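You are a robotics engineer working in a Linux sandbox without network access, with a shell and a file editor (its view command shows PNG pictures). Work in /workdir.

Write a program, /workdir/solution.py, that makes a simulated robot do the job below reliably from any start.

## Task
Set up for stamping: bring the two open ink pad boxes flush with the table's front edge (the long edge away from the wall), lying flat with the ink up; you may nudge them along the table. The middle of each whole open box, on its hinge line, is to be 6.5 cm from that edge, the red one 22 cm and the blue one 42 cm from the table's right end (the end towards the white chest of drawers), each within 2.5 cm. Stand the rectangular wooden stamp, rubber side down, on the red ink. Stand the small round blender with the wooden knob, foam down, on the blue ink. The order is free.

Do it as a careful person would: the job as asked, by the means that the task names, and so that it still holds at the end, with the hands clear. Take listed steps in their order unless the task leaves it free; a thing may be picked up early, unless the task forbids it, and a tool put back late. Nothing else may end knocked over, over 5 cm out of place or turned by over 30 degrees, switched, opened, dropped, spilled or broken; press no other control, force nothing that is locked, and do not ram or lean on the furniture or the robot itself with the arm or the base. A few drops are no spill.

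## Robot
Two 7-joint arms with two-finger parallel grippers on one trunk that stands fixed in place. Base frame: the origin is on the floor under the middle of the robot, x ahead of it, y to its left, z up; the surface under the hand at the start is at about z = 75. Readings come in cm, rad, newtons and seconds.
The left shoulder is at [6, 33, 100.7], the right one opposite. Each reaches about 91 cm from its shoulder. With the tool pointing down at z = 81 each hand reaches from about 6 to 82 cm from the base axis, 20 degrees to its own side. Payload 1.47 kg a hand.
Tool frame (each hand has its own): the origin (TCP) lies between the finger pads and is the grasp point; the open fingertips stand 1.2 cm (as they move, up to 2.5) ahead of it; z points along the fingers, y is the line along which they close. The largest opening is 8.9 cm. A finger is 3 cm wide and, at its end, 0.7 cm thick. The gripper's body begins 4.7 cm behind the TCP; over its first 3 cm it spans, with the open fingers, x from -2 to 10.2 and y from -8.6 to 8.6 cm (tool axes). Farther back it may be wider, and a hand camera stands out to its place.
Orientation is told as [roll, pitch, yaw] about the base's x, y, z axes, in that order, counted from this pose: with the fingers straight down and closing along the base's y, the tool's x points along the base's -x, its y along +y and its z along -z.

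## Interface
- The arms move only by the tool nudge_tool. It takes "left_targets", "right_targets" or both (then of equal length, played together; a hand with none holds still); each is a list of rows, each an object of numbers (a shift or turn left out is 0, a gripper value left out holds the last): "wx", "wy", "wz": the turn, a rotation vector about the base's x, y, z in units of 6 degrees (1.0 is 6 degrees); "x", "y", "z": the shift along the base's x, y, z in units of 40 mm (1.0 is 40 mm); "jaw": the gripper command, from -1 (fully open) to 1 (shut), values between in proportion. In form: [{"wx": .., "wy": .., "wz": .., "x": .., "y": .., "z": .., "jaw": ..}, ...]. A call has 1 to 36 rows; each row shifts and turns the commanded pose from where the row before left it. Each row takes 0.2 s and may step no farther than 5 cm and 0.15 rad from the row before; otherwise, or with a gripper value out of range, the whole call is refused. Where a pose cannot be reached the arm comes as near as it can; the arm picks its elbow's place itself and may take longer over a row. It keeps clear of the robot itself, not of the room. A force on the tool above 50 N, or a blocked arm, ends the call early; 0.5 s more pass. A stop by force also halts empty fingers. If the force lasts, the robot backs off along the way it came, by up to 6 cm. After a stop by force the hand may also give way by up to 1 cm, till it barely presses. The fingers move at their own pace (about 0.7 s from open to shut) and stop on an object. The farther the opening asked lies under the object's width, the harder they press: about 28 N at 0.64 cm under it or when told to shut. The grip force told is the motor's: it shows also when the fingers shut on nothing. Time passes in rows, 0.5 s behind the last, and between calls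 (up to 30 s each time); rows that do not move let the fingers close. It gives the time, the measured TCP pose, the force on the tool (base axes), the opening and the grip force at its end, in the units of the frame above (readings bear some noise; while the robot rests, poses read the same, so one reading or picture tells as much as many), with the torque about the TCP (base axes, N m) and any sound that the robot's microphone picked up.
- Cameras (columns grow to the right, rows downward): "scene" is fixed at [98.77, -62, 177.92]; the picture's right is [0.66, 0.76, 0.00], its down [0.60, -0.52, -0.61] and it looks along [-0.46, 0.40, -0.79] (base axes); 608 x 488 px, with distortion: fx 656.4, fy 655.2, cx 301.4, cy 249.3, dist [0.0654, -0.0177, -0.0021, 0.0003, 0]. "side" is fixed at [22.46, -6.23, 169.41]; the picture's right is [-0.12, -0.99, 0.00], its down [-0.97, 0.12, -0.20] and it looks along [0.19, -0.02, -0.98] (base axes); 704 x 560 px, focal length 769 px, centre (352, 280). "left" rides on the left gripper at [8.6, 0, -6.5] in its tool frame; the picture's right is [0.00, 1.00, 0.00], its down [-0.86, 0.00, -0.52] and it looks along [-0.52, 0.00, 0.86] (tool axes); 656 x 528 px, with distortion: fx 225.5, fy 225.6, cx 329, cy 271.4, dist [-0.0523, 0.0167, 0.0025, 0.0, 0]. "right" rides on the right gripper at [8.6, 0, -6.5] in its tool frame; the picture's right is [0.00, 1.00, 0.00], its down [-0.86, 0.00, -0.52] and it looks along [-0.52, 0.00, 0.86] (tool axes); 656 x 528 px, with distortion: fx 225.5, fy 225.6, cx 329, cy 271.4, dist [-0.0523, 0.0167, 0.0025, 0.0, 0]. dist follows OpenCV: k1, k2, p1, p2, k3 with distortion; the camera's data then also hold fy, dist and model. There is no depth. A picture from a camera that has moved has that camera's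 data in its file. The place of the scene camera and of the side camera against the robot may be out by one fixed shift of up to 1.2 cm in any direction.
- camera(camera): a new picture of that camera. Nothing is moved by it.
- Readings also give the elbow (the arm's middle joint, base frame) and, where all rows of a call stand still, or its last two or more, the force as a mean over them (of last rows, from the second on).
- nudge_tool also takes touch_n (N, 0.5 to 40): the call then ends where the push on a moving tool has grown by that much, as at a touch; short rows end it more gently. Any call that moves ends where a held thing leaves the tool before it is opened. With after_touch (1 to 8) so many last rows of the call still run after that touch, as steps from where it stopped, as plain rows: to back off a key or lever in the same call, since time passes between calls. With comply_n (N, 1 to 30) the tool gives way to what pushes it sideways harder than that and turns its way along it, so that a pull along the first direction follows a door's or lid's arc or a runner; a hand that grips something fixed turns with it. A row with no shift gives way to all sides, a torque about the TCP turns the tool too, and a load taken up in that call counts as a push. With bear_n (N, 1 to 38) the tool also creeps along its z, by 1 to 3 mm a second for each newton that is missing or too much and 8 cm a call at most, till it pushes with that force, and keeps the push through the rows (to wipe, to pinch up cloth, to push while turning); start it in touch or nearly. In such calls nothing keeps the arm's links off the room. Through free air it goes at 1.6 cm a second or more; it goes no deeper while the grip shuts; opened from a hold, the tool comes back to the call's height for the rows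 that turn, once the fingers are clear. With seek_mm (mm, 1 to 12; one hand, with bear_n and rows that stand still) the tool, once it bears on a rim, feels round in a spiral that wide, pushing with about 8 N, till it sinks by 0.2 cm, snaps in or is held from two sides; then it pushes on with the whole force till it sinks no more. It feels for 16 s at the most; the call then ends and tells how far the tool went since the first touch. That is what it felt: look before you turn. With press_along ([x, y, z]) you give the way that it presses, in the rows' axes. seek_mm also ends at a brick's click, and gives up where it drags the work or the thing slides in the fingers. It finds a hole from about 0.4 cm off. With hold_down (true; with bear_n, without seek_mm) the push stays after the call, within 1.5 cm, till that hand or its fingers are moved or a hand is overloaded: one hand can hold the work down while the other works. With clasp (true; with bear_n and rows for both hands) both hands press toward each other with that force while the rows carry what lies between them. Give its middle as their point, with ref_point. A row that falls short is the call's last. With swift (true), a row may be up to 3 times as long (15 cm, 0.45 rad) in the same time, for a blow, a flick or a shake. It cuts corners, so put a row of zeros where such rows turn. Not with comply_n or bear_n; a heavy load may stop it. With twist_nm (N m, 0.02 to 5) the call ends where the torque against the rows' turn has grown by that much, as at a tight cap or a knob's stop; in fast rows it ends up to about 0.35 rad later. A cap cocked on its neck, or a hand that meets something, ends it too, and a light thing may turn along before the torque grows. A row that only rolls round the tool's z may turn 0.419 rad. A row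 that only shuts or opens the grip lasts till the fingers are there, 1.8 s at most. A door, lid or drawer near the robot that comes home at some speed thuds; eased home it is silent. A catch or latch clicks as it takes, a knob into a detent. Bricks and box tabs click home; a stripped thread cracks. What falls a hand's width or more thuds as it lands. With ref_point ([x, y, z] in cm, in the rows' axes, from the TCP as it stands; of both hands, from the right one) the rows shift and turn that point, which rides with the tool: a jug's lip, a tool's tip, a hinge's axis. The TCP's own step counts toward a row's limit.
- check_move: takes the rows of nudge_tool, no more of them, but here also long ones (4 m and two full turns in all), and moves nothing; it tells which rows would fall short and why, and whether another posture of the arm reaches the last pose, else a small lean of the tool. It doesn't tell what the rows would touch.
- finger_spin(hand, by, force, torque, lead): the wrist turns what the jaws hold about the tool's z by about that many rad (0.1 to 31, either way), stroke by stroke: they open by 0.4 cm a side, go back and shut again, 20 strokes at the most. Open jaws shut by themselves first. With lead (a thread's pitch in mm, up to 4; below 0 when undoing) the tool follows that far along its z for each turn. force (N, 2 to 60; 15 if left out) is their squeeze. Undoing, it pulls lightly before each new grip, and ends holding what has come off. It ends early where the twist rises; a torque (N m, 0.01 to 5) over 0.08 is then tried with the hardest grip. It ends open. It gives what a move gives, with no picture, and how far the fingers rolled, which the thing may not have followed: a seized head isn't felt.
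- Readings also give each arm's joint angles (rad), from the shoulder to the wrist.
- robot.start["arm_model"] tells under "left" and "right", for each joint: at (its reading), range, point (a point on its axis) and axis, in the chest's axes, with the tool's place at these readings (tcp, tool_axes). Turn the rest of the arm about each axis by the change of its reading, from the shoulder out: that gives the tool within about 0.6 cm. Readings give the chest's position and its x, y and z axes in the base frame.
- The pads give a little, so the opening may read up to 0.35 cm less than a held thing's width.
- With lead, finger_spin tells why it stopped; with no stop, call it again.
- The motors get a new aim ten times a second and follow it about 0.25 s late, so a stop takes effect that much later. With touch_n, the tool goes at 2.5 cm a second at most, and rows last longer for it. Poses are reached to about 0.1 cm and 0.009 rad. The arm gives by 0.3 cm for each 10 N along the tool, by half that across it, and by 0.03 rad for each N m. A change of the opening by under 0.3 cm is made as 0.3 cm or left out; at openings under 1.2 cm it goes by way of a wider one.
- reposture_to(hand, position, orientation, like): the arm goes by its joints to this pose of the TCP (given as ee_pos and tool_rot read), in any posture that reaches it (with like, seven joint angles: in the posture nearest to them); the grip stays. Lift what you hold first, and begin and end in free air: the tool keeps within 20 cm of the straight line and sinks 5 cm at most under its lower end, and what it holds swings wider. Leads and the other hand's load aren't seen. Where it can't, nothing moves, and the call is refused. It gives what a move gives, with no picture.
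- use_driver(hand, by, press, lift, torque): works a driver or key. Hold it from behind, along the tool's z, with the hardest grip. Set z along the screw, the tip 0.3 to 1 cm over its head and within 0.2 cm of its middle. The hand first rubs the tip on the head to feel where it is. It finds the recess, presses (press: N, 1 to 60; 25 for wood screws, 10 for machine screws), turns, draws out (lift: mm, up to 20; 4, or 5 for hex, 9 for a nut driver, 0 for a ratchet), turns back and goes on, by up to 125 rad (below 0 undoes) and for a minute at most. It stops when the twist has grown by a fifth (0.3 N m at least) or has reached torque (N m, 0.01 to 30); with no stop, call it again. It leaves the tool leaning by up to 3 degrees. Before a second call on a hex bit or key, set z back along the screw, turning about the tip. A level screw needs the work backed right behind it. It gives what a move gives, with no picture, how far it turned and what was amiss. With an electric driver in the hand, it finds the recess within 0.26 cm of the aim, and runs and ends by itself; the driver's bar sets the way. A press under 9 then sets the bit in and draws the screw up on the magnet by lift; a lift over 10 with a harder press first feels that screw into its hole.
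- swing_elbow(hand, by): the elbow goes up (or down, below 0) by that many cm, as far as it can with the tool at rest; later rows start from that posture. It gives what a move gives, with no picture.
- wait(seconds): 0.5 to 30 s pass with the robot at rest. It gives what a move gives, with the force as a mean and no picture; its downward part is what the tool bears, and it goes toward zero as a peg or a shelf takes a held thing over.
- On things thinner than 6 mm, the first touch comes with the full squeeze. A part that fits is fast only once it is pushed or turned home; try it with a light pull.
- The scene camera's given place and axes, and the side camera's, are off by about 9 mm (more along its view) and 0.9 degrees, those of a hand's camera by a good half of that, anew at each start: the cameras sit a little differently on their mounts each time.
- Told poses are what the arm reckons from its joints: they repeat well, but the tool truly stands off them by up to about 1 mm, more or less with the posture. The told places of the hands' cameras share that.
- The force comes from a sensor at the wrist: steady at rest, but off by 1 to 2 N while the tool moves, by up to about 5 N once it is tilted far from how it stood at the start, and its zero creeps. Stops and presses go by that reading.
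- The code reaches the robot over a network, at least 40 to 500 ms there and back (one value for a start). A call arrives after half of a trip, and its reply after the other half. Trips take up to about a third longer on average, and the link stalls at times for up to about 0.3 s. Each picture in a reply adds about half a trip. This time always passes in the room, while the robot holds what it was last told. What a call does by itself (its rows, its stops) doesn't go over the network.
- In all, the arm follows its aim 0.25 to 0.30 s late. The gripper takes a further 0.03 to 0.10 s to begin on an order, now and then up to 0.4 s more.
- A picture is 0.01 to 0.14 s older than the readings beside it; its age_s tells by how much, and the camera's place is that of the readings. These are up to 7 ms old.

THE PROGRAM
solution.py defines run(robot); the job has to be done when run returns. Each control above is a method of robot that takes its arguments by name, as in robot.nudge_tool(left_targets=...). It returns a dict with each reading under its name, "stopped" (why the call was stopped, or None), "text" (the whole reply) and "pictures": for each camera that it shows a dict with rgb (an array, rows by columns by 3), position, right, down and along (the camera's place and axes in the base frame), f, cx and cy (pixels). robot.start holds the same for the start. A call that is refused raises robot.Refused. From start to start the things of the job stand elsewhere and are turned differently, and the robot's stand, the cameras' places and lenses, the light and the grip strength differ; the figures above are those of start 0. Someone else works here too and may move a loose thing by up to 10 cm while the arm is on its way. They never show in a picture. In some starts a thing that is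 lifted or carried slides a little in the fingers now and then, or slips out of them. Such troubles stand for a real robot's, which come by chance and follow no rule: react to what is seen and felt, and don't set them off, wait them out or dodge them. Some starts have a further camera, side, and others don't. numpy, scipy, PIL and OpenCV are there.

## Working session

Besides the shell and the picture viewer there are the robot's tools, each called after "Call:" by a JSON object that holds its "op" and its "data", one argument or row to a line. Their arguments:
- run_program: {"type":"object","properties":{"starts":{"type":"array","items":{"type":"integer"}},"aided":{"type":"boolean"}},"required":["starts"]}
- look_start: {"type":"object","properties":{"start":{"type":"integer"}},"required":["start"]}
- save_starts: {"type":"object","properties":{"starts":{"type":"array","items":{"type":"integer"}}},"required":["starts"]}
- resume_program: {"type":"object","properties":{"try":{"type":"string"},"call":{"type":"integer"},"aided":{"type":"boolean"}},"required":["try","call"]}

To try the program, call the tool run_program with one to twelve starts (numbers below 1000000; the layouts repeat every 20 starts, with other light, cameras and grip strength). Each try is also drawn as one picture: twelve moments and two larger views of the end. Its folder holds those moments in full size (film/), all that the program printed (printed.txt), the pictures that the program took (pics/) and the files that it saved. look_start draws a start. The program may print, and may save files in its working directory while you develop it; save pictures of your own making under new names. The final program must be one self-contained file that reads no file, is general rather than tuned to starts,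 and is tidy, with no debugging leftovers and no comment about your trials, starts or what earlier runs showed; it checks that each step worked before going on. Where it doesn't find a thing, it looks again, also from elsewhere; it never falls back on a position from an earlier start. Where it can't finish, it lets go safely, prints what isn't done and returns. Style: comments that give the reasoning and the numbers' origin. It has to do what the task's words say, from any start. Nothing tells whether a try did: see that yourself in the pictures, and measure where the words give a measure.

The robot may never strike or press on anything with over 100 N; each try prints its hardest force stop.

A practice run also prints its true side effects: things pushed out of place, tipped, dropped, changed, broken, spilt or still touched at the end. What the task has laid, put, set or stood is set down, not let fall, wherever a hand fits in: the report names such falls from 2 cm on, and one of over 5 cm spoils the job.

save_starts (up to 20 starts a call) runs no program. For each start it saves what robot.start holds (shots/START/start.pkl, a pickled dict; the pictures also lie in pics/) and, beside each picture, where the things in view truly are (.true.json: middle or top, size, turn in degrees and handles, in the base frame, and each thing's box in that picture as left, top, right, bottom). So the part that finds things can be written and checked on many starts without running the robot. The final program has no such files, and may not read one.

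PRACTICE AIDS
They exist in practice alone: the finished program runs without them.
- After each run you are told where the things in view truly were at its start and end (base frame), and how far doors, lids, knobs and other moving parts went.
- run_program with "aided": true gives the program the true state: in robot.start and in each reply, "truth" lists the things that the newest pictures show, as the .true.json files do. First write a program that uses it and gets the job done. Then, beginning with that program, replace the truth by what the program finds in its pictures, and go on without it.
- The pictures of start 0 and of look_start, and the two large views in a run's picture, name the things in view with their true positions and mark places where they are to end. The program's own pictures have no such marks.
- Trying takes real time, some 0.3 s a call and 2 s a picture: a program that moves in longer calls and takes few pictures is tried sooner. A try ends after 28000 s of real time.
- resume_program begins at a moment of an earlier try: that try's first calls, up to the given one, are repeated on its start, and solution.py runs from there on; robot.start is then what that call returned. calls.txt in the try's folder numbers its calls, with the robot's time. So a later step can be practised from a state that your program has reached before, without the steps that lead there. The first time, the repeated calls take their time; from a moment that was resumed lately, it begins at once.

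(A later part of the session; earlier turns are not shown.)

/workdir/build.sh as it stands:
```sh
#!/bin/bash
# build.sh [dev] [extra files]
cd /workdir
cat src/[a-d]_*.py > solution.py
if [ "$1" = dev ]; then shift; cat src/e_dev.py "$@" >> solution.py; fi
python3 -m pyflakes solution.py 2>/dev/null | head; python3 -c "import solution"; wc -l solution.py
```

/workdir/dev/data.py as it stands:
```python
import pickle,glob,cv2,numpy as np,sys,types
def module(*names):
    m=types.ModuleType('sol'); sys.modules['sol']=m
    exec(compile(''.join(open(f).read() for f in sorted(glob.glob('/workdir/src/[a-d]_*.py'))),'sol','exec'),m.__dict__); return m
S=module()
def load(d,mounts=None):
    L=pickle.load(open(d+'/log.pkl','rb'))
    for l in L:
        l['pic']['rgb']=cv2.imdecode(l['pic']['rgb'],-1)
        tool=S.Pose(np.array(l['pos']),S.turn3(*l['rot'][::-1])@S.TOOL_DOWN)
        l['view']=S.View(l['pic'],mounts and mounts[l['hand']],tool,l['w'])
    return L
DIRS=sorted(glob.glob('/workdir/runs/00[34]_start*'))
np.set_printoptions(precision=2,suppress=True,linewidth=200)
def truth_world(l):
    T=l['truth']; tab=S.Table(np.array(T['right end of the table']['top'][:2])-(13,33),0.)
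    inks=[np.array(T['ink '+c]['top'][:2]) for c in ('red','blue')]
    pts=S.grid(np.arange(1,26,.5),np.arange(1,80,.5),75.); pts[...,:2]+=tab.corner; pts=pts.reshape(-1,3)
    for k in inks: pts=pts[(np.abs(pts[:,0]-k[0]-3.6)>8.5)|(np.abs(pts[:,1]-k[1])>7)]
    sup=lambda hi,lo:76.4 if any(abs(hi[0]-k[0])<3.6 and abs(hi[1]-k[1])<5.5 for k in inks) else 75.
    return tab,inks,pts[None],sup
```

```bash
cd /workdir && cat src/c_scene.py src/e_dev.py
```

```text
# ======================================================================================
# Footprints and grasps
# ======================================================================================

def footprint(name, pose):
    """A thing's rectangle seen from above, and the height of its top."""
    if name in BOXES:
        return Rect(pose.at((INK_TO_HINGE, 0, 0))[:2], pose.yaw, BOX_SIZE), RIM_Z
    points = pose.at(SHAPES[name].points)
    middle, size, degrees = cv2.minAreaRect(points[:, :2].astype(np.float32))
    return Rect(np.array(middle), np.radians(degrees), np.array(size)), points[:, 2].max()


def solid_parts(name, pose):
    """Like footprint, but a box is its tray and its lid's three walls: a finger fits between."""
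    if name not in BOXES:
        return [footprint(name, pose)]
    parts = (((0.2, 0), (7.6, 11)), ((10.5, 0), (0.6, 11)),
             ((7.2, 5.2), (7.2, 0.6)), ((7.2, -5.2), (7.2, 0.6)))
    return [(Rect(pose.at((*middle, 0))[:2], pose.yaw, size), RIM_Z) for middle, size in parts]


def hand_footprints(xy, z, yaw, opening, level):
    """The parts of a downward hand that reach below a level. The fingers are 3 cm wide and
    thicken from 0.7 cm at the tip toward the body, which spans 12.2 x 17.2 cm."""
    behind, tip = level - z, tip_reach(opening)
    if behind < -tip:
        return []
    thick = np.interp(behind, (-tip, 2.5, BODY_BEHIND), (0.7, 4.0, 8.6 - opening / 2))
    aside = heading(yaw + np.pi / 2) * (opening + thick) / 2
    parts = [Rect(xy + side * aside, yaw, (3.0, thick)) for side in (-1, 1)]
    if behind > BODY_BEHIND:
        parts.append(Rect(xy - 4.1 * heading(yaw), yaw, (12.2, 17.2)))
    return parts


@dataclass
class Grasp:
    place: np.ndarray       # of the TCP
    yaw: float              # the fingers close across this direction; the camera is behind it
    width: float            # between the fingers when they hold
    opening: float          # on the way in and out
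    drawback: float = 0.0   # 0 for the grasp that suits the thing best
    righting: float = 0.0   # the hand's pitch that stands a fallen tool up


def beyond_reach(hand, xy):
    return np.maximum(np.linalg.norm(xy - SHOULDER[hand], axis=-1) - REACH, 0)


def hand_for(name, xy):
    """The hand on the side where a thing belongs, unless the other reaches it better."""
    return min(SIDE, key=lambda hand: (beyond_reach(hand, xy), hand != USUAL_HAND[name]))


def wrist_yaws(hand, yaw, period):
    """All yaws, whole periods apart from this one, that the wrist can take."""
    yaws = wrap(yaw, period) + period * np.arange(-20, 21)
    return yaws[(SIDE[hand] * yaws >= WRIST_RANGE[0]) & (SIDE[hand] * yaws <= WRIST_RANGE[1])]


def pinches(tool, xy, tips_z, yaws, width):
    """Grasps of a tool. They are deep, so that it can slide a little and still be held;
    close beside a box the fingers open less, or stay above the rim."""
    deep, wide = tips_z + tip_reach(width), min(width + 2.6, FULL_OPENING)
    ways = [(0.0, deep, wide), (0.5, deep, width + 1.3)]
    if tool == "stamp":    # the round knob would be squeezed out of so shallow a grip
        ways.append((1.5, max(deep, RIM_Z + 0.35 + tip_reach(wide)), wide))
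    return [Grasp(np.append(xy, z), yaw, width, opening, drawback)
            for drawback, z, opening in ways for yaw in yaws]


def lean_to_camera(pose, yaw):
    """The pitch by which a hand at this yaw would stand a tool up; upside down, it is > 0."""
    top = pose.axes[:, 2]
    return wrap(np.arctan2(-top[:2] @ heading(yaw), top[2]) - 0.5) + 0.5


def fallen_grasps(tool, pose, hand):
    """Grasps of a tool that lies or leans. The fingers close along the line about which it
    fell. The hand can pitch far only with its camera going up, so a grasp can right the
    tool if the camera is on the side of its top; any other can only move and turn it."""
    middle = pose.at(SHAPES[tool].pinch)
    if tool == "stamp":
        # Its more level axis; 1 cm toward the print keeps the fingers off the table later.
        level = int(abs(pose.axes[2, 1]) < abs(pose.axes[2, 0]) - 0.1)
        yaw = np.arctan2(pose.axes[1, level], pose.axes[0, level]) + np.pi / 2
        width, depth, shift, most, others = STAMP_SIZE[level], 0.6, 1.0, 1.2, []
    else:
        yaw = np.arctan2(pose.axes[1, 2], pose.axes[0, 2])
        width, depth, shift, most = KNOB_WIDTH, 0.8, 0.0, 1.45
        whole = pose.at(SHAPES[tool].middle)    # lengthwise, if a wall is beside the knob
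        length = np.ptp(pose.at(SHAPES[tool].points)[:, :2] @ heading(yaw))
        others = [replace(grasp, drawback=grasp.drawback + 2.5) for grasp in pinches(
            tool, whole[:2], whole[2] - 0.9, wrist_yaws(hand, yaw + np.pi / 2, np.pi), length)]
    grasps = []
    for grasp in pinches(tool, middle[:2], middle[2] - depth, wrist_yaws(hand, yaw, np.pi), width):
        lean, to_camera = lean_to_camera(pose, grasp.yaw), np.append(-heading(grasp.yaw), 0)
        # Let go within 0.38 rad of upright, the blender comes to stand. The stamp does so
        # from 0.6 rad, and from upside down it is worth a first quarter turn.
        if lean > 0.6 and (tool == "stamp" or lean < most + 0.38):
            grasp = replace(grasp, place=grasp.place + shift * to_camera, righting=min(lean, most))
        elif abs(lean) > 0.6:
            grasp.drawback += 2
        grasps.append(grasp)
    return grasps + others


def grasp_options(name, pose, hand):
    if name in BOXES:
        # The back fingertip stays above the lid's floor, but well below its wall's edge.
        place = np.append(pose.at((INK_TO_TRAY, 0, 0))[:2], LID_Z + 1.1 + tip_reach(FULL_OPENING))
        return [Grasp(place, yaw, TRAY_WIDTH, FULL_OPENING)
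                for yaw in wrist_yaws(hand, pose.yaw + np.pi / 2, np.pi)]
    if pose.lean > UPRIGHT:
        return fallen_grasps(name, pose, hand)
    if name == "stamp":
        return pinches(name, pose.xy, pose.place[2] + 0.5, wrist_yaws(hand, pose.yaw, np.pi), STAMP_SIZE[1])
    # The fingertips end just above the blender's disc.
    return pinches(name, pose.xy, pose.place[2] + 2.3, wrist_yaws(hand, 0, np.pi / 4), KNOB_WIDTH)


# ======================================================================================
# What lies where, and where there is room
# ======================================================================================

class Scene:
    """The table, and each thing's pose as it was last seen."""

    def __init__(self):
        self.table = None
        self.poses = {}
        self.doubted = set(THINGS)    # not seen yet, or not seen where they should have been
        self.upset = set()            # tools that may have fallen, which one picture can't tell
        self.last_view = None

    # ---- Seeing ----

    def bare_points(self):
        """Points at table level that mostly show the bare top: the strip along the front
        edge, or, while that isn't known, the boxes' surroundings."""
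        boxes = [footprint(colour, self.poses[colour])[0] for colour in BOXES]
        if self.table:
            points = grid(np.arange(1, 26, 0.5), np.arange(1, 80, 0.5), TABLE_Z).reshape(-1, 3)
            points[:, :2] = self.table.to_base(points[:, :2])
        else:
            around = grid(np.arange(-14, 5, 0.5), np.arange(-14, 14, 0.5), TABLE_Z).reshape(-1, 3)
            points = np.vstack([around + (*box.middle, 0) for box in boxes])
        return points[np.min([box.outside(points[:, :2]) for box in boxes], axis=0) > 1.3][None]

    def support(self, xy_on_ink, xy_on_table):
        """The level that a tool stands on, from where it would be at the two heights."""
        for colour in BOXES:
            box = self.poses[colour]
            lid = Rect(box.at((2 * INK_TO_HINGE, 0, 0))[:2], box.yaw, BOX_SIZE / (2, 1))
            if Rect(box.xy, box.yaw, INK_SIZE).outside(xy_on_ink) < 0:
                return INK_Z
            # A tool's middle is 1.5 cm from its side, so nearer a wall it must be on top of it.
            if lid.outside(xy_on_table) < -1.2:
                return LID_Z
            if footprint(colour, box)[0].outside(xy_on_table) < 0.8:
                return RIM_Z
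        return TABLE_Z

    def is_fallen(self, tool):
        return tool in self.poses and self.poses[tool].lean > UPRIGHT

    def is_other_tool(self, tool, xy):
        """Whether a patch of wood is explained by the other tool."""
        return any(np.linalg.norm(self.poses[other].at(SHAPES[other].middle)[:2] - xy)
                   < (6 if other in self.upset else 3)
                   for other in TOOLS if other != tool and other in self.poses)

    def find_tool(self, view, tool):
        if self.is_fallen(tool):
            sight = follow_tool(view, self.table, tool, self.poses[tool])
        else:
            sight = (find_stamp if tool == "stamp" else find_blender)(view, self.table, self.support)
        return sight[1] if sight and not self.is_other_tool(tool, sight[1].xy) else None

    def find_box(self, view, colour):
        ink = find_ink(view, colour)
        if ink and view.in_range(np.append(ink.rect.middle, INK_Z)):
            return box_pose(view, ink.rect)
        return None

    def take_in(self, view, holding=False):
        """Update the poses from a picture; returns the names of the things found in it.
        A held tool hides part of the picture, so then it only serves to follow the boxes."""
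        view.balance(self.bare_points())
        found = set()
        for name in BOXES if holding or not view.balanced else THINGS:
            if name in self.upset:
                continue
            pose = (self.find_box if name in BOXES else self.find_tool)(view, name)
            if pose:
                self.poses[name] = pose
                self.doubted.discard(name)
                found.add(name)
            elif name in self.poses and not holding:
                if view.shows(self.poses[name].at((0, 0, 1)), 6 if name in BOXES else 3.5):
                    self.doubted.add(name)
        self.last_view = view
        return found

    def identify(self, views, tool, xy):
        """The pose of a tool near a place, from pictures of several sides, or None."""
        views = [view for view in views if view.balance(self.bare_points())]
        if len(views) < 2:
            return None
        if tool == "stamp":    # its outline is much the same standing and leaning; its print is not
            sights = [find_stamp(view, self.table, self.support) for view in views]
            if all(sights) and np.ptp([pose.xy for _, pose in sights], axis=0).max() < 0.7:
                return sights[0][1]
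        match, pose = fit_tool(views, self.table, tool, np.append(xy, TABLE_Z + 2))
        if match < 0.86:    # the other tool can fill up to 0.8 of this one's outline
            return None
        if pose.lean < UPRIGHT:
            return flat_pose(pose.xy, self.support(pose.xy, pose.xy), pose.yaw)
        return pose

    def likely_places(self, tool):
        """Where in the last picture a tool may lie: the nearest to its last place first."""
        view = self.last_view
        spots = wood_spots(view, wood_evidence(view, self.table, SHAPES[tool].hue), TABLE_Z + 2)
        last = self.poses[tool].xy if tool in self.poses else view.camera.xy
        return sorted((spot for spot in spots if not self.is_other_tool(tool, spot)),
                      key=lambda spot: np.linalg.norm(spot - last))

    # ---- Judging ----

    def box_goal(self, colour):
        xy = self.table.to_base((FROM_FRONT_EDGE - INK_TO_HINGE, FROM_RIGHT_END[colour]))
        return flat_pose(xy, INK_Z, self.table.yaw)

    def box_is_within(self, colour, distance, angle):
        box, goal, hinge = self.poses[colour], self.box_goal(colour), (INK_TO_HINGE, 0, 0)
        return (np.linalg.norm(box.at(hinge) - goal.at(hinge)) < distance
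                and abs(wrap(box.yaw - goal.yaw)) < angle)

    def is_done(self, name):
        if name in self.doubted:
            return False
        if name in TOOLS:    # upright, near the middle, with its whole sole on the ink
            tool, box = self.poses[name], self.poses[INK_OF[name]]
            sole = tool.at(SHAPES[name].sole)[:, :2]
            return (tool.lean < UPRIGHT and np.linalg.norm(tool.xy - box.xy) < 1.3
                    and Rect(box.xy, box.yaw, INK_SIZE).outside(sole).max() < 0)
        loaded = any(self.is_done(tool) for tool in TOOLS if INK_OF[tool] == name)
        return self.box_is_within(name, *(LOADED_BOX_WITHIN if loaded else EMPTY_BOX_WITHIN))

    def is_clear(self, tool):
        """Whether there is only the table under a tool."""
        rect, _ = footprint(tool, self.poses[tool])
        return all(rect.gap(footprint(name, pose)[0]) > 0.3
                   for name, pose in self.poses.items() if name != tool)

    # ---- Planning ----

    def hand(self, name):
        return hand_for(name, self.poses[name].xy)

    def obstacles(self, names):
        return [part for name in names if name in self.poses
                for part in solid_parts(name, self.poses[name])]

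    def room(self, name, grasp):
        """The least gap between the open hand at this grasp and any other thing."""
        return min((part.gap(rect) for rect, top in self.obstacles(set(THINGS) - {name})
                    for part in hand_footprints(grasp.place[:2], grasp.place[2], grasp.yaw,
                                                grasp.opening, top + 0.3)), default=np.inf)

    def way(self, name, grasp, xy, yaw, around, over=()):
        """A way with one bend on which the hand brings the thing that it holds to xy, itself
        turning to yaw. It goes round the things in `around`, and little over those in `over`.
        Returns rows of (x, y, yaw, gap to the latter) for the hand, or None if it is blocked."""
        load, _ = footprint(name, self.poses[name])
        here, z, turn = grasp.place[:2], grasp.place[2], yaw - grasp.yaw
        there = xy - turn2(turn) @ (self.poses[name].xy - here)
        ends = self.table.to_local(np.array([here, there]))
        low, high = ends.min(axis=0), ends.max(axis=0)
        # Nothing goes nearer the edge than it has to, and a box no farther back than it is,
        # for the paper things behind it.
        bends = grid(np.linspace(low[0], high[0] + 8 * (name in TOOLS), 15),
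                     np.linspace(max(low[1] - 14, 4), high[1] + 14, 31), 0)[..., :2]
        bends = self.table.to_base(np.vstack([ends.mean(axis=0), *bends]))
        places = np.vstack([np.linspace(here, bends, 21), np.linspace(bends, there, 21)[1:]])
        turns = np.linspace(0, turn, len(places))

        def gaps(names):
            least, obstacles = np.full(places.shape[:2], 99.0), self.obstacles(names)
            for row, place, turned_by in zip(least, places, turns):
                middle = place + turn2(turned_by) @ (load.middle - here)
                moved = Rect(middle, load.yaw + turned_by, load.size)
                for rect, top in obstacles:
                    hand = hand_footprints(place, z, grasp.yaw + turned_by, grasp.opening, top + 0.3)
                    row[:] = np.min([row] + [part.gap(rect) for part in [moved, *hand]], axis=0)
            return least

        beside, above, free = gaps(()), gaps(over), True
        for other in around:
            # 0.6 cm covers two sightings' errors; what is nearer already must not get nearer.
            # A box may be drawn away from one that it touches, but a tool could be tipped.
            gap = gaps([other])
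            free &= gap.min(axis=0) > np.clip(gap[0, 0] - 0.1, -0.5 * (other in BOXES), 0.6)
            beside = np.minimum(beside, gap)
        if not np.any(free):
            return None
        risk = 1 + np.clip(2.5 - beside, 0, 3) + np.clip(1.5 - above, 0, 2)
        costs = (np.linalg.norm(np.diff(places, axis=0), axis=2) * risk[1:]).sum(axis=0)
        best = np.argmin(np.where(free, costs.round(2), np.inf))
        return np.column_stack([places[:, best], grasp.yaw + turns, above[:, best]])

    def box_way(self, colour, hand, grasp, leave_out=()):
        """Rows of (x, y, z, yaw) that slide a box to its place, or None."""
        goal = self.box_goal(colour)
        yaw = grasp.yaw + wrap(goal.yaw - self.poses[colour].yaw)
        if not WRIST_RANGE[0] <= SIDE[hand] * yaw <= WRIST_RANGE[1]:
            return None
        way = self.way(colour, grasp, goal.xy, yaw, set(THINGS) - {colour, *leave_out})
        return None if way is None else np.insert(way[:, :3], 2, grasp.place[2], axis=1)

    def grasps(self, name, leave_out=()):
        """The grasps worth trying, best first; for a box, those from which it can be slid."""
        def cost(grasp):    # a quarter turn to its own side is the arm's easiest posture
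            return (grasp.drawback + 5 * max(0.6 - self.room(name, grasp), 0)
                    + 0.1 * abs(abs(grasp.yaw) - np.pi / 2))
        hand = self.hand(name)
        return sorted((grasp for grasp in grasp_options(name, self.poses[name], hand) if name in TOOLS
                       or self.box_way(name, hand, grasp, leave_out) is not None), key=cost)

    def free_spot(self, tool, hand):
        """The nearest bare place that no box has to pass. It is 13 cm from the front edge:
        well short of the paper things, and a hand pitched there has its arm beyond the table."""
        points = grid((13.0,), np.arange(5.0, 72.0), TABLE_Z)[0]
        spots = points[:, :2] = self.table.to_base(points[:, :2])
        taken = [rect for rect, _ in self.obstacles(set(TOOLS) - {tool})]
        for colour in BOXES:
            now, goal = (footprint(colour, pose)[0] for pose in (self.poses[colour], self.box_goal(colour)))
            taken += [replace(now, middle=middle) for middle in np.linspace(now.middle, goal.middle, 5)]
        # 8 cm leave room for the tool and for the fingers beside it.
        crowded = np.maximum(8 - np.min([rect.outside(spots) for rect in taken], axis=0), 0)
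        around = grid((-3, 0, 3), (-3, 0, 3), 0.0).reshape(-1, 3)
        bare, seen = bare_map([self.last_view], points[:, None] + around)
        distance = np.linalg.norm(spots - self.poses[tool].xy, axis=1) + 100 * beyond_reach(hand, spots)
        return spots[np.argmin(distance + 30 * crowded + 10 * (seen - bare).mean(axis=1))]



# ---- dev harness ----
import builtins as _b
_F = None
def _log(*a):
    global _F
    if _F is None: _F = open('dbg.txt', 'w')
    _b.print(*a, file=_F, flush=True)
def print(*a):
    _log('>>', *a); _b.print(str(a[0]).replace('stopped in row','')[:100])
np.set_printoptions(precision=2, suppress=True, linewidth=200)
_N = [0]; _V = []
def _wrap(cls, name, after):
    f = getattr(cls, name)
    def g(self, *a, **k):
        r = f(self, *a, **k); after(self, r, *a, **k); return r
    setattr(cls, name, g)
def _view(self, v):
    _N[0] += 1; v.n = _N[0]
    _V.append(dict(n=v.n, hand=self.hand, mount=self.mount, place=self.place, angles=(self.yaw,self.pitch,self.roll), w=self.opening))
    import pickle; pickle.dump(_V, open('views.pkl', 'wb'))
_wrap(Arm, 'view', _view)
_wrap(Scene, 'take_in', lambda s, r, v, holding=False: not holding and _log(f'  view {v.n} z{v.tool.place[2]:.0f}', *[f'{n}{s.poses[n].place}/{np.degrees(s.poses[n].yaw):.0f}' + (f'/lean{np.degrees(s.poses[n].lean):.0f}' if s.poses[n].lean > .01 else '') for n in sorted(r)], 'doubt' if s.doubted else '', *s.doubted))
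_wrap(Arm, 'play', lambda s, r, rows, **k: r and _log('  stop', s.hand, s.place, s.opening, r[:75]))
_wrap(Arm, 'set_opening', lambda s, r, w: abs(min(w, 8.9) - s.opening) > .2 and _log(f'  grip {w:.2f} -> {s.opening}', s.place, round(s.yaw,2)))
_wrap(Arm, 'read', lambda s, r, reply: setattr(s, 'q', (np.array(reply.get(s.hand+'_joint angles')), np.array(reply.get(s.hand+'_elbow')))))
_tp = Arm.take_posture
def _take_posture(s):
    _log('  posture', s.hand, s.place, *s.q); _tp(s); _log('   ->', s.place, *s.q)
Arm.take_posture = _take_posture
_wrap(Job, 'next_step', lambda s, r: _log('STEP', r and (r[0].__name__, r[1])))
_wrap(Job, 'examine', lambda s, r, t, xy: _log('  examine', t, xy, r, r and (s.scene.poses[t].at(SHAPES[t].middle), round(np.degrees(s.scene.poses[t].lean)))))
_fh = follow_held
def follow_held(v, t, tool, pose):
    r = _fh(v, t, tool, pose)
    if r: _log('  SLID', v.n, tool, v.tool.place, r.place - pose.place, round(r.lean, 2))
    return r
_wrap(Job, 'carry', lambda s, r, aim: _log('  carried', _N[0], s.load.pose.place, round(s.load.arm.yaw, 2)))
_wrap(Job, 'survey', lambda s, r: _log('table', s.scene.table.corner, np.degrees(s.scene.table.yaw)))
_cal = calibrate
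def calibrate(s):
    r = _cal(s); _log('cal', len(s), round(r[1], 3)); return r
```

```bash
cd /workdir && sed -n 1,300p src/d_job.py
```

```text
# ======================================================================================
# Arms
# ======================================================================================

class Setback(Exception):
    """A step did not work. The hand lets go, and the job is looked at anew."""


class OutOfReach(Setback):
    """The hand fell short of a pose without touching anything."""


class Arm:
    """One arm. A path is a list of points (x, y, z, yaw, pitch, roll), of which the last two
    may be left out. A pitch lifts the camera's side. The yaw counts on past half a turn
    toward the arm's own side, since that is the way in which the wrist has room."""
    SETTLE = [{"x": 0.0}] * 2    # still rows, as the arm follows its aim 0.3 s late

    def __init__(self, robot, hand):
        self.robot, self.hand, self.side = robot, hand, SIDE[hand]
        self.mount = np.zeros(6)
        self.home = np.array([40.0, 42.0 * self.side, 102.0])    # out of the other arm's way
        self.read(robot.start)

    def read(self, reply):
        roll, pitch, yaw = reply[f"{self.hand}_tool_rot"]
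        middle = self.side * np.mean(WRIST_RANGE)
        self.yaw, self.pitch, self.roll = middle + wrap(yaw - middle), pitch, roll
        self.place = np.array(reply[f"{self.hand}_ee_pos"], float)
        self.opening = reply[f"{self.hand}_gripper_width"]

    @property
    def pose(self):
        return Pose(self.place, turn3(self.yaw, self.pitch, self.roll) @ TOOL_DOWN)

    def at_height(self, z):
        return (*self.place[:2], z, self.yaw, self.pitch, self.roll)

    def view(self):
        picture = self.robot.camera(camera=self.hand)["pictures"][self.hand]
        return View(picture, self.mount, self.pose, self.opening)

    def play(self, rows, **options):
        reply = self.robot.nudge_tool(**{f"{self.hand}_targets": rows + self.SETTLE}, **options)
        self.read(reply)
        return reply["stopped"]

    def set_opening(self, width):
        self.play([{"jaw": float(np.clip(1 - 2 * width / FULL_OPENING, -1, 1))}])

    def move(self, path, step, touch=None):
        """Follow a path in rows of `step` cm at most; returns why it was stopped, or None."""
        path = np.array([np.pad(point, (0, 6 - len(point)))
                         for point in (self.at_height(self.place[2]), *path)])
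        legs = np.diff(path, axis=0)
        needs = np.maximum(np.linalg.norm(legs[:, :3], axis=1) / step,
                           np.abs(legs[:, 3:]).sum(axis=1) / 0.14)    # a row may turn 0.15 rad
        progress = np.cumsum([0, *(needs + 1e-6)])
        marks = np.linspace(0, progress[-1], int(progress[-1]) + 2)
        points = np.column_stack([np.interp(marks, progress, column) for column in path.T])
        turns = Rotation.from_euler("ZYX", points[:, 3:])
        # Rows are in units of 4 cm and 6 degrees.
        steps = np.hstack([np.diff(points[:, :3], axis=0) / 4,
                           np.degrees((turns[1:] * turns[:-1].inv()).as_rotvec()) / 6])
        rows = [dict(zip(("x", "y", "z", "wx", "wy", "wz"), row)) for row in steps.tolist()]
        most = 36 - len(self.SETTLE)
        for first in range(0, len(rows), most):
            stopped = self.play(rows[first:first + most], **({"touch_n": touch} if touch else {}))
            if stopped:
                return stopped
        return None

    def go(self, *path, step=4.0, touch=None):
        """Follow a path, and make sure that the hand got to its end."""
        end = path[-1]
        for points in (path, [end]):
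            stopped = self.move(points, step, touch)
            if stopped:
                reason = stopped.split(";")[0].split("): ")[-1]
                raise Setback(f"the {self.hand} hand was stopped, as {reason}")
            askew = Rotation.from_matrix(self.pose.axes @ (turn3(*end[3:]) @ TOOL_DOWN).T)
            if np.linalg.norm(end[:3] - self.place) < 0.3 and askew.magnitude() < 0.04:
                return
        raise OutOfReach(f"the {self.hand} hand can't reach {np.round(end[:3])}")

    def rise(self, height=TRAVEL_Z):
        """Straight up, slowly while the fingers may be beside something."""
        for z, step in ((TRAVEL_Z - 5, 1.5), (height, 4.0)):
            if self.place[2] < z - 2.5:
                self.move([self.at_height(z)], step)

    def travel(self, xy, z, yaw):
        self.rise()
        try:
            self.go((*xy, z, yaw))
        except OutOfReach:    # the arm picks its own elbow, and can drift into a cramped posture
            self.take_posture()
            self.go((*xy, z, yaw))

    def travel_near(self, xy, z, yaw):
        """For a picture, as near as the arm reaches will do."""
        out = xy - SHOULDER[self.hand]
        with suppress(OutOfReach):
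            self.travel(xy - beyond_reach(self.hand, xy) * out / np.linalg.norm(out), z, yaw)

    def go_home(self):
        if np.linalg.norm(self.place - self.home) > 3:
            self.travel(self.home[:2], self.home[2], self.side * np.pi / 2)

    def take_posture(self):
        """Go home with the elbow up and the last joint placed for WRIST_RANGE."""
        self.rise(self.home[2])    # on this way the hand may sink by 5 cm
        with suppress(self.robot.Refused):
            self.read(self.robot.reposture_to(
                hand=self.hand, position=self.home.tolist(), orientation=[0, 0, self.side * np.pi / 2],
                like=[-0.25, -0.35, 0.0, 2.25, 0.0, 1.25, -1.8]))

    def lower_to_touch(self, expected_z, lowest_z):
        """Lower a held tool, at 0.4 cm a second, until it stands. 2.5 N is just above the
        sensor's error in motion, so a touch that comes early is felt for a second time."""
        holding, touched_at = self.opening, np.inf
        while self.move([self.at_height(lowest_z)], 0.08, touch=2.5):
            if self.opening < holding - 0.5:
                raise Setback("the tool slipped out while it was lowered")
            if self.place[2] < expected_z + 0.3 or self.place[2] > touched_at - 0.2:
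                return
            touched_at = self.place[2]


# ======================================================================================
# The job
# ======================================================================================

class Load:
    """A tool in a hand."""

    def __init__(self, tool, arm, grasp, pose):
        self.tool, self.arm, self.grasp = tool, arm, grasp
        self.in_hand = self.as_taken = arm.pose.inverse().times(pose)
        self.was_upright = pose.lean < UPRIGHT

    @property
    def pose(self):
        return self.arm.pose.times(self.in_hand)

    @property
    def is_held(self):
        """Empty fingers close on to the opening that was asked."""
        return self.arm.opening > self.grasp.width - SQUEEZE + 0.25

    @property
    def is_loose(self):
        """After sliding 1.1 cm, the stamp has under 1 cm left between the pads."""
        return np.linalg.norm(self.in_hand.place - self.as_taken.place) > 1.1

    @property
    def swing(self):
        """The pitch that takes out a slight lean. At 0.35 rad the gripper's body is still
        above the TCP, whichever way it goes."""
        lean = lean_to_camera(self.pose, self.arm.yaw)
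        slight = UPRIGHT < abs(lean) < 0.8 and abs(self.arm.pitch) < UPRIGHT
        return float(np.clip(lean, -0.35, 0.35)) if slight else 0.0

    def held_at(self, pitch):
        """The tool's pose, from the TCP, at this pitch of the hand."""
        return Pose(np.zeros(3), turn3(self.arm.yaw, pitch) @ TOOL_DOWN).times(self.in_hand)

    def hang(self, pitch):
        """How far the tool reaches below the TCP."""
        return -self.held_at(pitch).at(SHAPES[self.tool].points)[:, 2].min()


class Job:
    TRIES = 12    # steps spent on one thing before it is given up

    def __init__(self, robot):
        self.robot = robot
        self.arms = {hand: Arm(robot, hand) for hand in SIDE}
        self.scene = Scene()
        self.load = None
        self.tries = Counter()
        self.misses = Counter()    # grasps in a row that failed on a thing that lay still

    def arm(self, hand):
        """This arm, once the other is out of its way."""
        for other in self.arms.values():
            if other.hand != hand:
                other.go_home()
        return self.arms[hand]

    def look(self, arm):
        return self.scene.take_in(arm.view(), holding=bool(self.load))

    def aim_camera(self, hand, xy, turn=np.pi, z=LOOK_Z, past=4.0):
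        """The camera sits 8.6 cm to the side of the fingers. With these `past` the place,
        it shows between the two."""
        arm = self.arm(hand)
        yaw = arm.side * turn
        arm.travel_near(xy + past * heading(yaw), z, yaw)
        return arm

    # ---- Survey ----

    def rough_views(self):
        """The start's pictures; after them, as long as they are asked for, new ones."""
        yield from map(View, self.robot.start["pictures"].values())
        for x in (50, 65):
            for hand in SIDE:
                for y in (8, 30):
                    yield self.aim_camera(hand, np.array([x, y * SIDE[hand]]), z=102).view()

    def find_inks(self):
        poses = self.scene.poses
        for view in self.rough_views():
            for colour in BOXES:
                ink = colour not in poses and find_ink(view, colour)
                if ink:
                    poses[colour] = flat_pose(ink.rect.middle, INK_Z, ink.rect.yaw)
            if len(poses) == len(BOXES):
                return
        raise Setback("an ink box is nowhere to be seen")

    def calibrate_cameras(self, lift, allowed):
        """Each hand looks at its ink from three sides, and from places far enough apart to
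        tell a turned camera from a turned scene. Returns those pictures."""
        poses, views, sightings, marks = self.scene.poses, [], [], {}
        for own in BOXES:
            arm = self.arm(USUAL_HAND[own])
            for outward, z, turn in ((8, 98, 0.5), (13, 96, 1.0), (-5, 94, 1.0), (0, 89, 1.5)):
                arm.travel_near(poses[own].xy + (0, outward * arm.side), z + lift, arm.side * turn * np.pi)
                view = arm.view()
                views.append((arm, view))
                for colour in BOXES:
                    ink = find_ink(view, colour)
                    if not ink:
                        continue
                    # Uncalibrated sightings differ by up to 2 cm; more, and it was moved.
                    if colour not in marks or np.linalg.norm(ink.rect.middle - poses[colour].xy) > 2.5:
                        marks[colour] = len(sightings)
                    sightings.append((arm.hand, view, marks[colour], ink))
                    poses[colour] = flat_pose(ink.rect.middle, INK_Z, ink.rect.yaw)
        if any(len({view for by, view, _, _ in sightings if by == hand}) < 3 for hand in SIDE):
            raise Setback("too few pictures show an ink")
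        mounts, misfit = calibrate(sightings)
        if misfit > allowed:
            raise Setback("the pictures disagree about the inks")
        for arm, view in views:
            arm.mount = mounts[arm.hand]
            view.set_mount(arm.mount)
        return [view for _, view in views]

    def survey(self):
        scene = self.scene
        for arm in self.arms.values():
            arm.take_posture()
        self.find_inks()
        # An outline is good to about 0.05 cm. Far more misfit means that a box was moved
        # between two pictures; if it stays, it is rather the camera's blur.
        for lift, allowed in ((0, 0.12), (3, 0.18), (6, 0.25)):
            try:
                views = self.calibrate_cameras(lift, allowed)
            except Setback as setback:
                print(f"Looking again: {setback}.")
                continue
            views = [view for view in views if view.balance(scene.bare_points())]
            scene.table = find_table(views, [scene.poses[colour].xy for colour in BOXES])
            if scene.table:
                for view in views:
                    scene.take_in(view)
                return
        raise Setback("the table's corner could not be measured")

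    # ---- Finding a thing again ----

    def examine(self, tool, xy):
        """Look at a place from three sides; True if the tool is there, in whatever way."""
        scene, hand = self.scene, hand_for(tool, xy)
        views = [self.aim_camera(hand, xy, turn * np.pi, z=88, past=-2).view() for turn in (0.5, 1, 1.5)]
        pose = scene.identify(views, tool, xy)
        if pose:
            scene.poses[tool] = pose
            scene.doubted.discard(tool)
            scene.upset.discard(tool)
        return bool(pose)

    def search(self, name):
        """Look for a thing where it was, from three sides, then all along the table."""
        scene, examined = self.scene, []
        looks = [("right" if y < 32 else "left", scene.table.to_base((x, y)), np.pi)
                 for y in (8, 26, 44, 62) for x in (10, 24)]
        looks.sort(key=lambda look: look[0] != USUAL_HAND[name])
        if name in scene.poses:
            looks[:0] = [(scene.hand(name), scene.poses[name].xy, turn * np.pi) for turn in (1, 0.5, 1.5)]
        for hand, xy, turn in looks:
            try:
                if name in self.look(self.aim_camera(hand, xy, turn)):
                    return
                if name in BOXES:
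                    continue
```

```bash
cd /workdir && sed -n 300,570p src/d_job.py
```

```text
                    continue
                # Upside down, the stamp shows too little wood to stand out.
                for place in scene.likely_places(name)[:2] + [xy] * (not examined):
                    if all(np.linalg.norm(place - old) > 3 for old in examined):
                        examined.append(place)
                        if self.examine(name, place):
                            return
            except Setback as setback:
                print(f"Looking from elsewhere: {setback}.")
        self.tries[name] += self.TRIES // 2
        if name in TOOLS:
            scene.poses.pop(name, None)
        raise Setback(f"{WORDING[name]} is nowhere to be seen")

    # ---- Taking hold and letting go ----

    def confirm(self, arm, name, grasp, slack, needed=True):
        """Look again on the way in. Returns the grasp as the closer view gives it; more than
        `slack` cm of difference means that the thing was moved."""
        if name not in self.look(arm):
            if needed and not self.scene.is_fallen(name):    # that takes several pictures
                raise Setback(f"{WORDING[name]} is not where it was")
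            return grasp
        same = [option for option in grasp_options(name, self.scene.poses[name], arm.hand)
                if abs(option.yaw - grasp.yaw) < 0.15 and abs(option.drawback - grasp.drawback) < 0.1
                and np.linalg.norm(option.place - grasp.place) < slack]
        if not same:
            self.misses[name] = 0
            raise Setback(f"{WORDING[name]} has moved")
        return same[0]

    def take(self, name):
        """Go down to a thing in stages, looking at each, and close the fingers on it."""
        scene, arm = self.scene, self.arm(self.scene.hand(name))
        grasps = scene.grasps(name)[:3]
        grasp = grasps[self.misses[name] // 2 % len(grasps)]    # after two misses, another way
        self.misses[name] += 1
        arm.travel(grasp.place[:2], TRAVEL_Z + 1, grasp.yaw)
        grasp = self.confirm(arm, name, grasp, 1.5)
        hover = footprint(name, scene.poses[name])[1] + 3.5    # fingertips 1 to 2 cm above it
        arm.go((*grasp.place[:2], hover, grasp.yaw), step=2.0)
        grasp = self.confirm(arm, name, grasp, 1.0)
        arm.set_opening(grasp.opening)
        arm.go((*grasp.place[:2], hover, grasp.yaw), (*grasp.place, grasp.yaw), step=0.3, touch=4)
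        # So close, the fingers may hide it; their width then tells if it is there.
        self.confirm(arm, name, grasp, 1.0, needed=False)
        arm.set_opening(grasp.width - SQUEEZE)
        # The pads give by up to 0.35 cm; a tool that lies askew is held by its corners.
        if not -0.45 < arm.opening - grasp.width < (1.2 if scene.is_fallen(name) else 0.45):
            raise Setback(f"the fingers closed to {arm.opening:.1f} cm on {WORDING[name]}")
        self.misses[name] = 0
        return arm, replace(grasp, place=arm.place, yaw=arm.yaw)

    def release(self, arm, opening):
        arm.set_opening(opening)
        self.load = None
        arm.rise()
        arm.set_opening(FULL_OPENING)

    def check(self, arm, name):
        """The step counts only when a picture has shown its result."""
        self.scene.doubted.add(name)
        self.look(arm)

    # ---- Boxes ----

    def slide_box(self, colour):
        scene = self.scene
        arm, grasp = self.take(colour)
        for _ in range(2):
            way = scene.box_way(colour, arm.hand, replace(grasp, place=arm.place, yaw=arm.yaw))
            if way is None:
                raise Setback(f"something has got into the way of {WORDING[colour]}")
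            arm.go(*way, step=0.5, touch=10)    # sliding takes about 1 N
            # If it has shifted in the fingers, that is put right before they open.
            if colour not in self.look(arm) or scene.box_is_within(colour, 0.5, 0.04):
                break
        self.release(arm, grasp.opening)
        self.check(arm, colour)

    # ---- Tools ----

    def pick_up(self, tool):
        arm, grasp = self.take(tool)
        self.load = Load(tool, arm, grasp, self.scene.poses[tool])

    def watch_load(self):
        """See that the tool still sits in the fingers. Where it has slid down, their opening
        stays the same, so it takes a picture to tell."""
        load, scene = self.load, self.scene
        if not load.is_held:
            raise Setback(f"{WORDING[load.tool]} slipped out")
        self.look(load.arm)
        if load.was_upright and scene.last_view.balanced:
            pose = follow_held(scene.last_view, scene.table, load.tool, load.pose)
            if pose:
                load.in_hand = load.arm.pose.inverse().times(pose)
        scene.poses[load.tool] = load.pose
        if load.is_loose and scene.is_clear(load.tool):    # over a box, it is carried on
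            raise Setback(f"{WORDING[load.tool]} has slid in the fingers")

    def carry(self, aim):
        """Bring the held tool over a place; aim() gives that, and the hand's yaw there.
        It goes in short stages, with a look and a new plan after each, since a tool that has
        slid down would drag, or catch at a box."""
        load, scene = self.load, self.scene
        arm, tool = load.arm, load.tool
        for _ in range(80):    # enough for the table's whole working length
            # Planned for the fingers at their lowest, so that the gaps don't change as they rise.
            low = np.append(arm.place[:2], TABLE_Z + load.hang(0))
            way = scene.way(tool, replace(load.grasp, place=low, yaw=arm.yaw), *aim(),
                            around=set(TOOLS) - {tool}, over=BOXES)
            if way is None:
                break
            # At full height more than a stage before a box's wall.
            heights = np.interp(way[:, 3], (STAGE + 0.3, STAGE + 3), (OVER_RIM_Z, CARRY_Z))
            path = np.vstack([(*arm.place, arm.yaw),
                              np.insert(way[:, :3], 2, heights + load.hang(0), axis=1)])
            gone = np.cumsum([0, *np.linalg.norm(np.diff(path[:, :3], axis=0), axis=1)])
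            if gone[-1] < 0.4 and abs(path[-1, 3] - arm.yaw) < 0.04:
                return
            arm.go(*path[gone < STAGE], [np.interp(STAGE, gone, column) for column in path.T], step=0.6)
            self.watch_load()
        raise Setback(f"there is no way to carry {WORDING[tool]}")

    def set_down(self, level, pitch=0.0):
        """Pitch the hand about the tool's foot to stand it up, lower it, and let go."""
        load, scene = self.load, self.scene
        arm, pitch, foot = load.arm, pitch or load.swing, load.pose.xy
        if pitch:
            arm.go(*[(*(foot - load.held_at(angle).xy), level + 1 + load.hang(angle), arm.yaw, angle)
                     for angle in np.linspace(0, pitch, 12)], step=0.6)
        hang = load.hang(arm.pitch)
        arm.lower_to_touch(level + hang, TABLE_Z - 0.5 + hang)
        scene.poses[load.tool] = flat_pose(load.pose.xy, level, load.pose.yaw)
        if not load.was_upright or load.is_loose:
            scene.upset.add(load.tool)
        self.release(arm, load.grasp.opening)
        if abs(arm.pitch) > UPRIGHT:    # which has swung the elbow out of its usual place
            arm.take_posture()
        self.check(arm, load.tool)

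    def stand_on_ink(self, tool):
        scene, colour = self.scene, INK_OF[tool]
        self.pick_up(tool)
        arm = self.load.arm

        def aim():    # square to the box, which lays the stamp's length along the ink's
            if not scene.box_is_within(colour, *LOADED_BOX_WITHIN):
                raise Setback(f"{WORDING[colour]} has left its place")
            box = scene.poses[colour]
            return box.xy, min(wrist_yaws(arm.hand, box.yaw + np.pi / 2, np.pi),
                               key=lambda yaw: abs(yaw - arm.yaw))

        self.carry(aim)
        self.set_down(INK_Z)

    def put_aside(self, tool):
        """Put a tool on a free spot; one that has fallen is righted there, if the grasp allows."""
        if not self.load:
            self.pick_up(tool)
        load, table = self.load, self.scene.table
        arm, spot, yaw = load.arm, self.scene.free_spot(tool, load.arm.hand), load.arm.yaw
        if load.grasp.righting:    # the fingers are to point away from the robot
            yaw = table.yaw + arm.side * np.pi
        elif load.pose.lean > 0.8:    # its top away from the robot suits the next grasp
            yaw = max(wrist_yaws(arm.hand, 0, np.pi / 8), key=lambda option: heading(table.yaw)
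                      @ turn2(option - arm.yaw) @ load.pose.axes[:2, 2])
        self.carry(lambda: (spot, yaw))
        self.set_down(TABLE_Z, load.grasp.righting)

    # ---- The whole ----

    def let_go(self):
        """After a setback: set a held tool down, open the fingers and lift the hands."""
        load = self.load
        if load:
            self.scene.poses[load.tool] = load.pose
            if load.is_held and not self.scene.is_clear(load.tool) and abs(load.arm.pitch) < UPRIGHT:
                with suppress(Setback, self.robot.Refused):
                    self.put_aside(load.tool)
            if self.load and load.is_held:
                with suppress(Setback, self.robot.Refused):
                    self.set_down(TABLE_Z)
            if self.load:
                self.scene.poses[load.tool] = flat_pose(load.pose.xy, TABLE_Z, 0)
            self.load = None
            self.scene.doubted.add(load.tool)
            self.scene.upset.add(load.tool)
        for arm in self.arms.values():
            if arm.place[2] < TRAVEL_Z - 3:    # a little at first, not to push what is beside
                self.release(arm, arm.opening + 2)

    def next_step(self):
        """The next thing to do, as (method, name), or None. Boxes come first: the hand that
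        slides one needs the room where its tool is to stand."""
        scene = self.scene
        names = [name for name in THINGS if self.tries[name] < self.TRIES]
        for name in reversed(names):
            if name in scene.doubted:
                return self.search, name
        tools = [name for name in names if name in TOOLS]
        boxes = [name for name in names if name in BOXES and not scene.is_done(name)]
        for tool in tools:
            if scene.is_fallen(tool):
                return self.put_aside, tool
        for colour in boxes:
            if scene.grasps(colour):
                return self.slide_box, colour
        for in_the_way in [[tool] for tool in tools] + [tools]:
            if any(scene.grasps(colour, in_the_way) for colour in boxes):
                return self.put_aside, min(in_the_way, key=self.tries.__getitem__)
        for tool in tools:
            if scene.is_done(INK_OF[tool]) and not scene.is_done(tool):
                return self.stand_on_ink, tool
        return None

    def inspect(self):
        """See every thing once more, since a later step may have disturbed an earlier one."""
        self.scene.doubted.update(THINGS)
        for colour in reversed(BOXES):
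            self.look(self.aim_camera(self.scene.hand(colour), self.scene.poses[colour].xy))

    def work(self):
        self.survey()
        inspected = False
        for _ in range(80):
            method, name = self.next_step() or (None, None)
            if not method and inspected:
                return
            try:
                if not method:
                    inspected = True
                    self.inspect()
                    continue
                if method != self.search:
                    inspected = False
                    self.tries[name] += 1
                method(name)
            except (Setback, self.robot.Refused) as setback:
                print(f"Trying again: {setback}.")
                self.let_go()
                self.scene.doubted.update({name} & set(THINGS))
                self.scene.upset.update({name} & set(TOOLS))

    def left_undone(self):
        return [f"{WORDING[name]} is not "
                + ("flush at its place" if name in BOXES else f"standing on the {INK_OF[name]} ink")
                for name in THINGS if not self.scene.is_done(name)]


def run(robot):
    job = Job(robot)
    try:
        job.work()
    except Exception as error:    # whatever it was, the hands still have to let go
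        print(f"Giving up: {error}.")
    try:
        job.let_go()
        for arm in job.arms.values():
            arm.go_home()
    except (Setback, robot.Refused) as setback:
        print(f"A hand stays where it is: {setback}.")
    undone = job.left_undone()
    print("Not done: " + "; ".join(undone) + "." if undone else "Done.")
```

```bash
cd /workdir && ./build.sh dev && cat dev/rl.py
```

```text
1692 solution.py
from data import *
import json,re
def loadrun(d):
    d='/workdir/runs/'+d
    V=pickle.load(open(d+'/views.pkl','rb')); P=[]
    for f in sorted(glob.glob(d+'/pics/*.json')):
        if f.endswith('true.json') or '/000_' in f: continue
        P.append((f,json.load(open(f))))
    out={}; i=0
    for v in V:
        tool=S.Pose(np.array(v['place']),S.turn3(*v['angles'])@S.TOOL_DOWN); cam=tool.at((8.6,0,-6.5))
        while np.linalg.norm(np.array(P[i][1]['position'])-cam)>1.5: i+=1
        f,j=P[i]; i+=1
        out[v['n']]=(f,j,v,tool)
    txt=open(d+'/dbg.txt').read()
    m=re.search(r'^table \[(.*)\] (\S+)',txt,re.M); table=S.Table(np.array(m[1].split(),float),np.radians(float(m[2])))
    mounts={v['hand']:v['mount'] for v in V}
    def get(n):
        f,j,v,tool=out[n]; j=dict(j,rgb=cv2.imread(f[:-5]+'.png')[...,::-1].copy())
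        view=S.View(j,mounts[v['hand']],tool,v['w']); sc=S.Scene(); sc.table=table
        for c in S.BOXES:
            ms=[(int(a),b,y) for a,b,y in re.findall(r'view (\d+) .*?'+c+r'\[([^]]*)\]/(-?\d+)',txt)]
            k=max([q for q in ms if q[0]<=n] or ms[:1]); sc.poses[c]=S.flat_pose(np.array(k[1].split(),float),S.INK_Z,np.radians(float(k[2])))
        view.balance(sc.bare_points()); view.n=n
        return view,sc
    return get
def crop(view,pt,imgs,r=45,z=3):
    x,y=view.project(np.array([pt],float))[0]
    M=np.array([[z,0,z*(r-x)],[0,z,z*(r-y)]])
    return [cv2.warpAffine(i,M,(2*r*z,2*r*z)) for i in imgs]
```

Call:
{"op": "run_program", "data": {
  "starts": [7303]
}}

```text
start 7303: the program ran to its end; ended at 531 s after 284 calls; force stops 0; side effects: stamp tipped; picture: runs/027_start7303/film.png
truly, at the start (base frame, cm): ink pad middle [58.7, 5.8, 75.8], turned -90.0 degrees; right end of the table top [55.0, -5.0, 75.0], turned -90.0 degrees; ink pad middle [60.8, -13.3, 75.8], turned -90.0 degrees; wooden block stamp middle [55.5, -35.6, 76.2], turned -106.0 degrees; ink red top [57.2, -13.3, 76.4], turned -90.0 degrees; foam ink blender middle [53.5, 18.4, 78.0], turned 4.0 degrees; ink blue top [55.1, 5.8, 76.4], turned -90.0 degrees
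truly, at the end (base frame, cm): ink pad middle [49.0, 3.9, 75.8], turned -90.0 degrees; right end of the table top [55.0, -5.0, 75.0], turned -90.0 degrees; ink pad middle [49.2, -16.1, 75.8], turned -90.0 degrees; wooden block stamp middle [55.5, -32.7, 76.6], turned -90.0 degrees; ink red top [45.6, -16.1, 76.4], turned -90.0 degrees; foam ink blender middle [45.5, 4.0, 79.4], turned 3.0 degrees; ink blue top [45.4, 4.0, 76.4], turned -90.0 degrees; tea-stained ribbon middle [69.9, 50.0, 75.1], its own corners [[69.5, 87.4, 75.2], [69.5, 12.8, 75.0], [70.8, 12.8, 75.2], [70.8, 87.3, 75.3]], 100% lying open; punched card dot middle [70.0, -29.0, 75.0], turned 110.0 degrees; punched card dot middle [71.2, -31.2, 75.0], turned -10.0 degrees; punched card dot middle [73.8, -33.4, 75.0], turned 70.0 degrees; punched card dot middle [72.5, -27.5, 75.0], turned -90.0 degrees
Trying again: the stamp is nowhere to be seen.
Trying again: the stamp is nowhere to be seen.
Not done: the stamp is not standing on the red ink.
```

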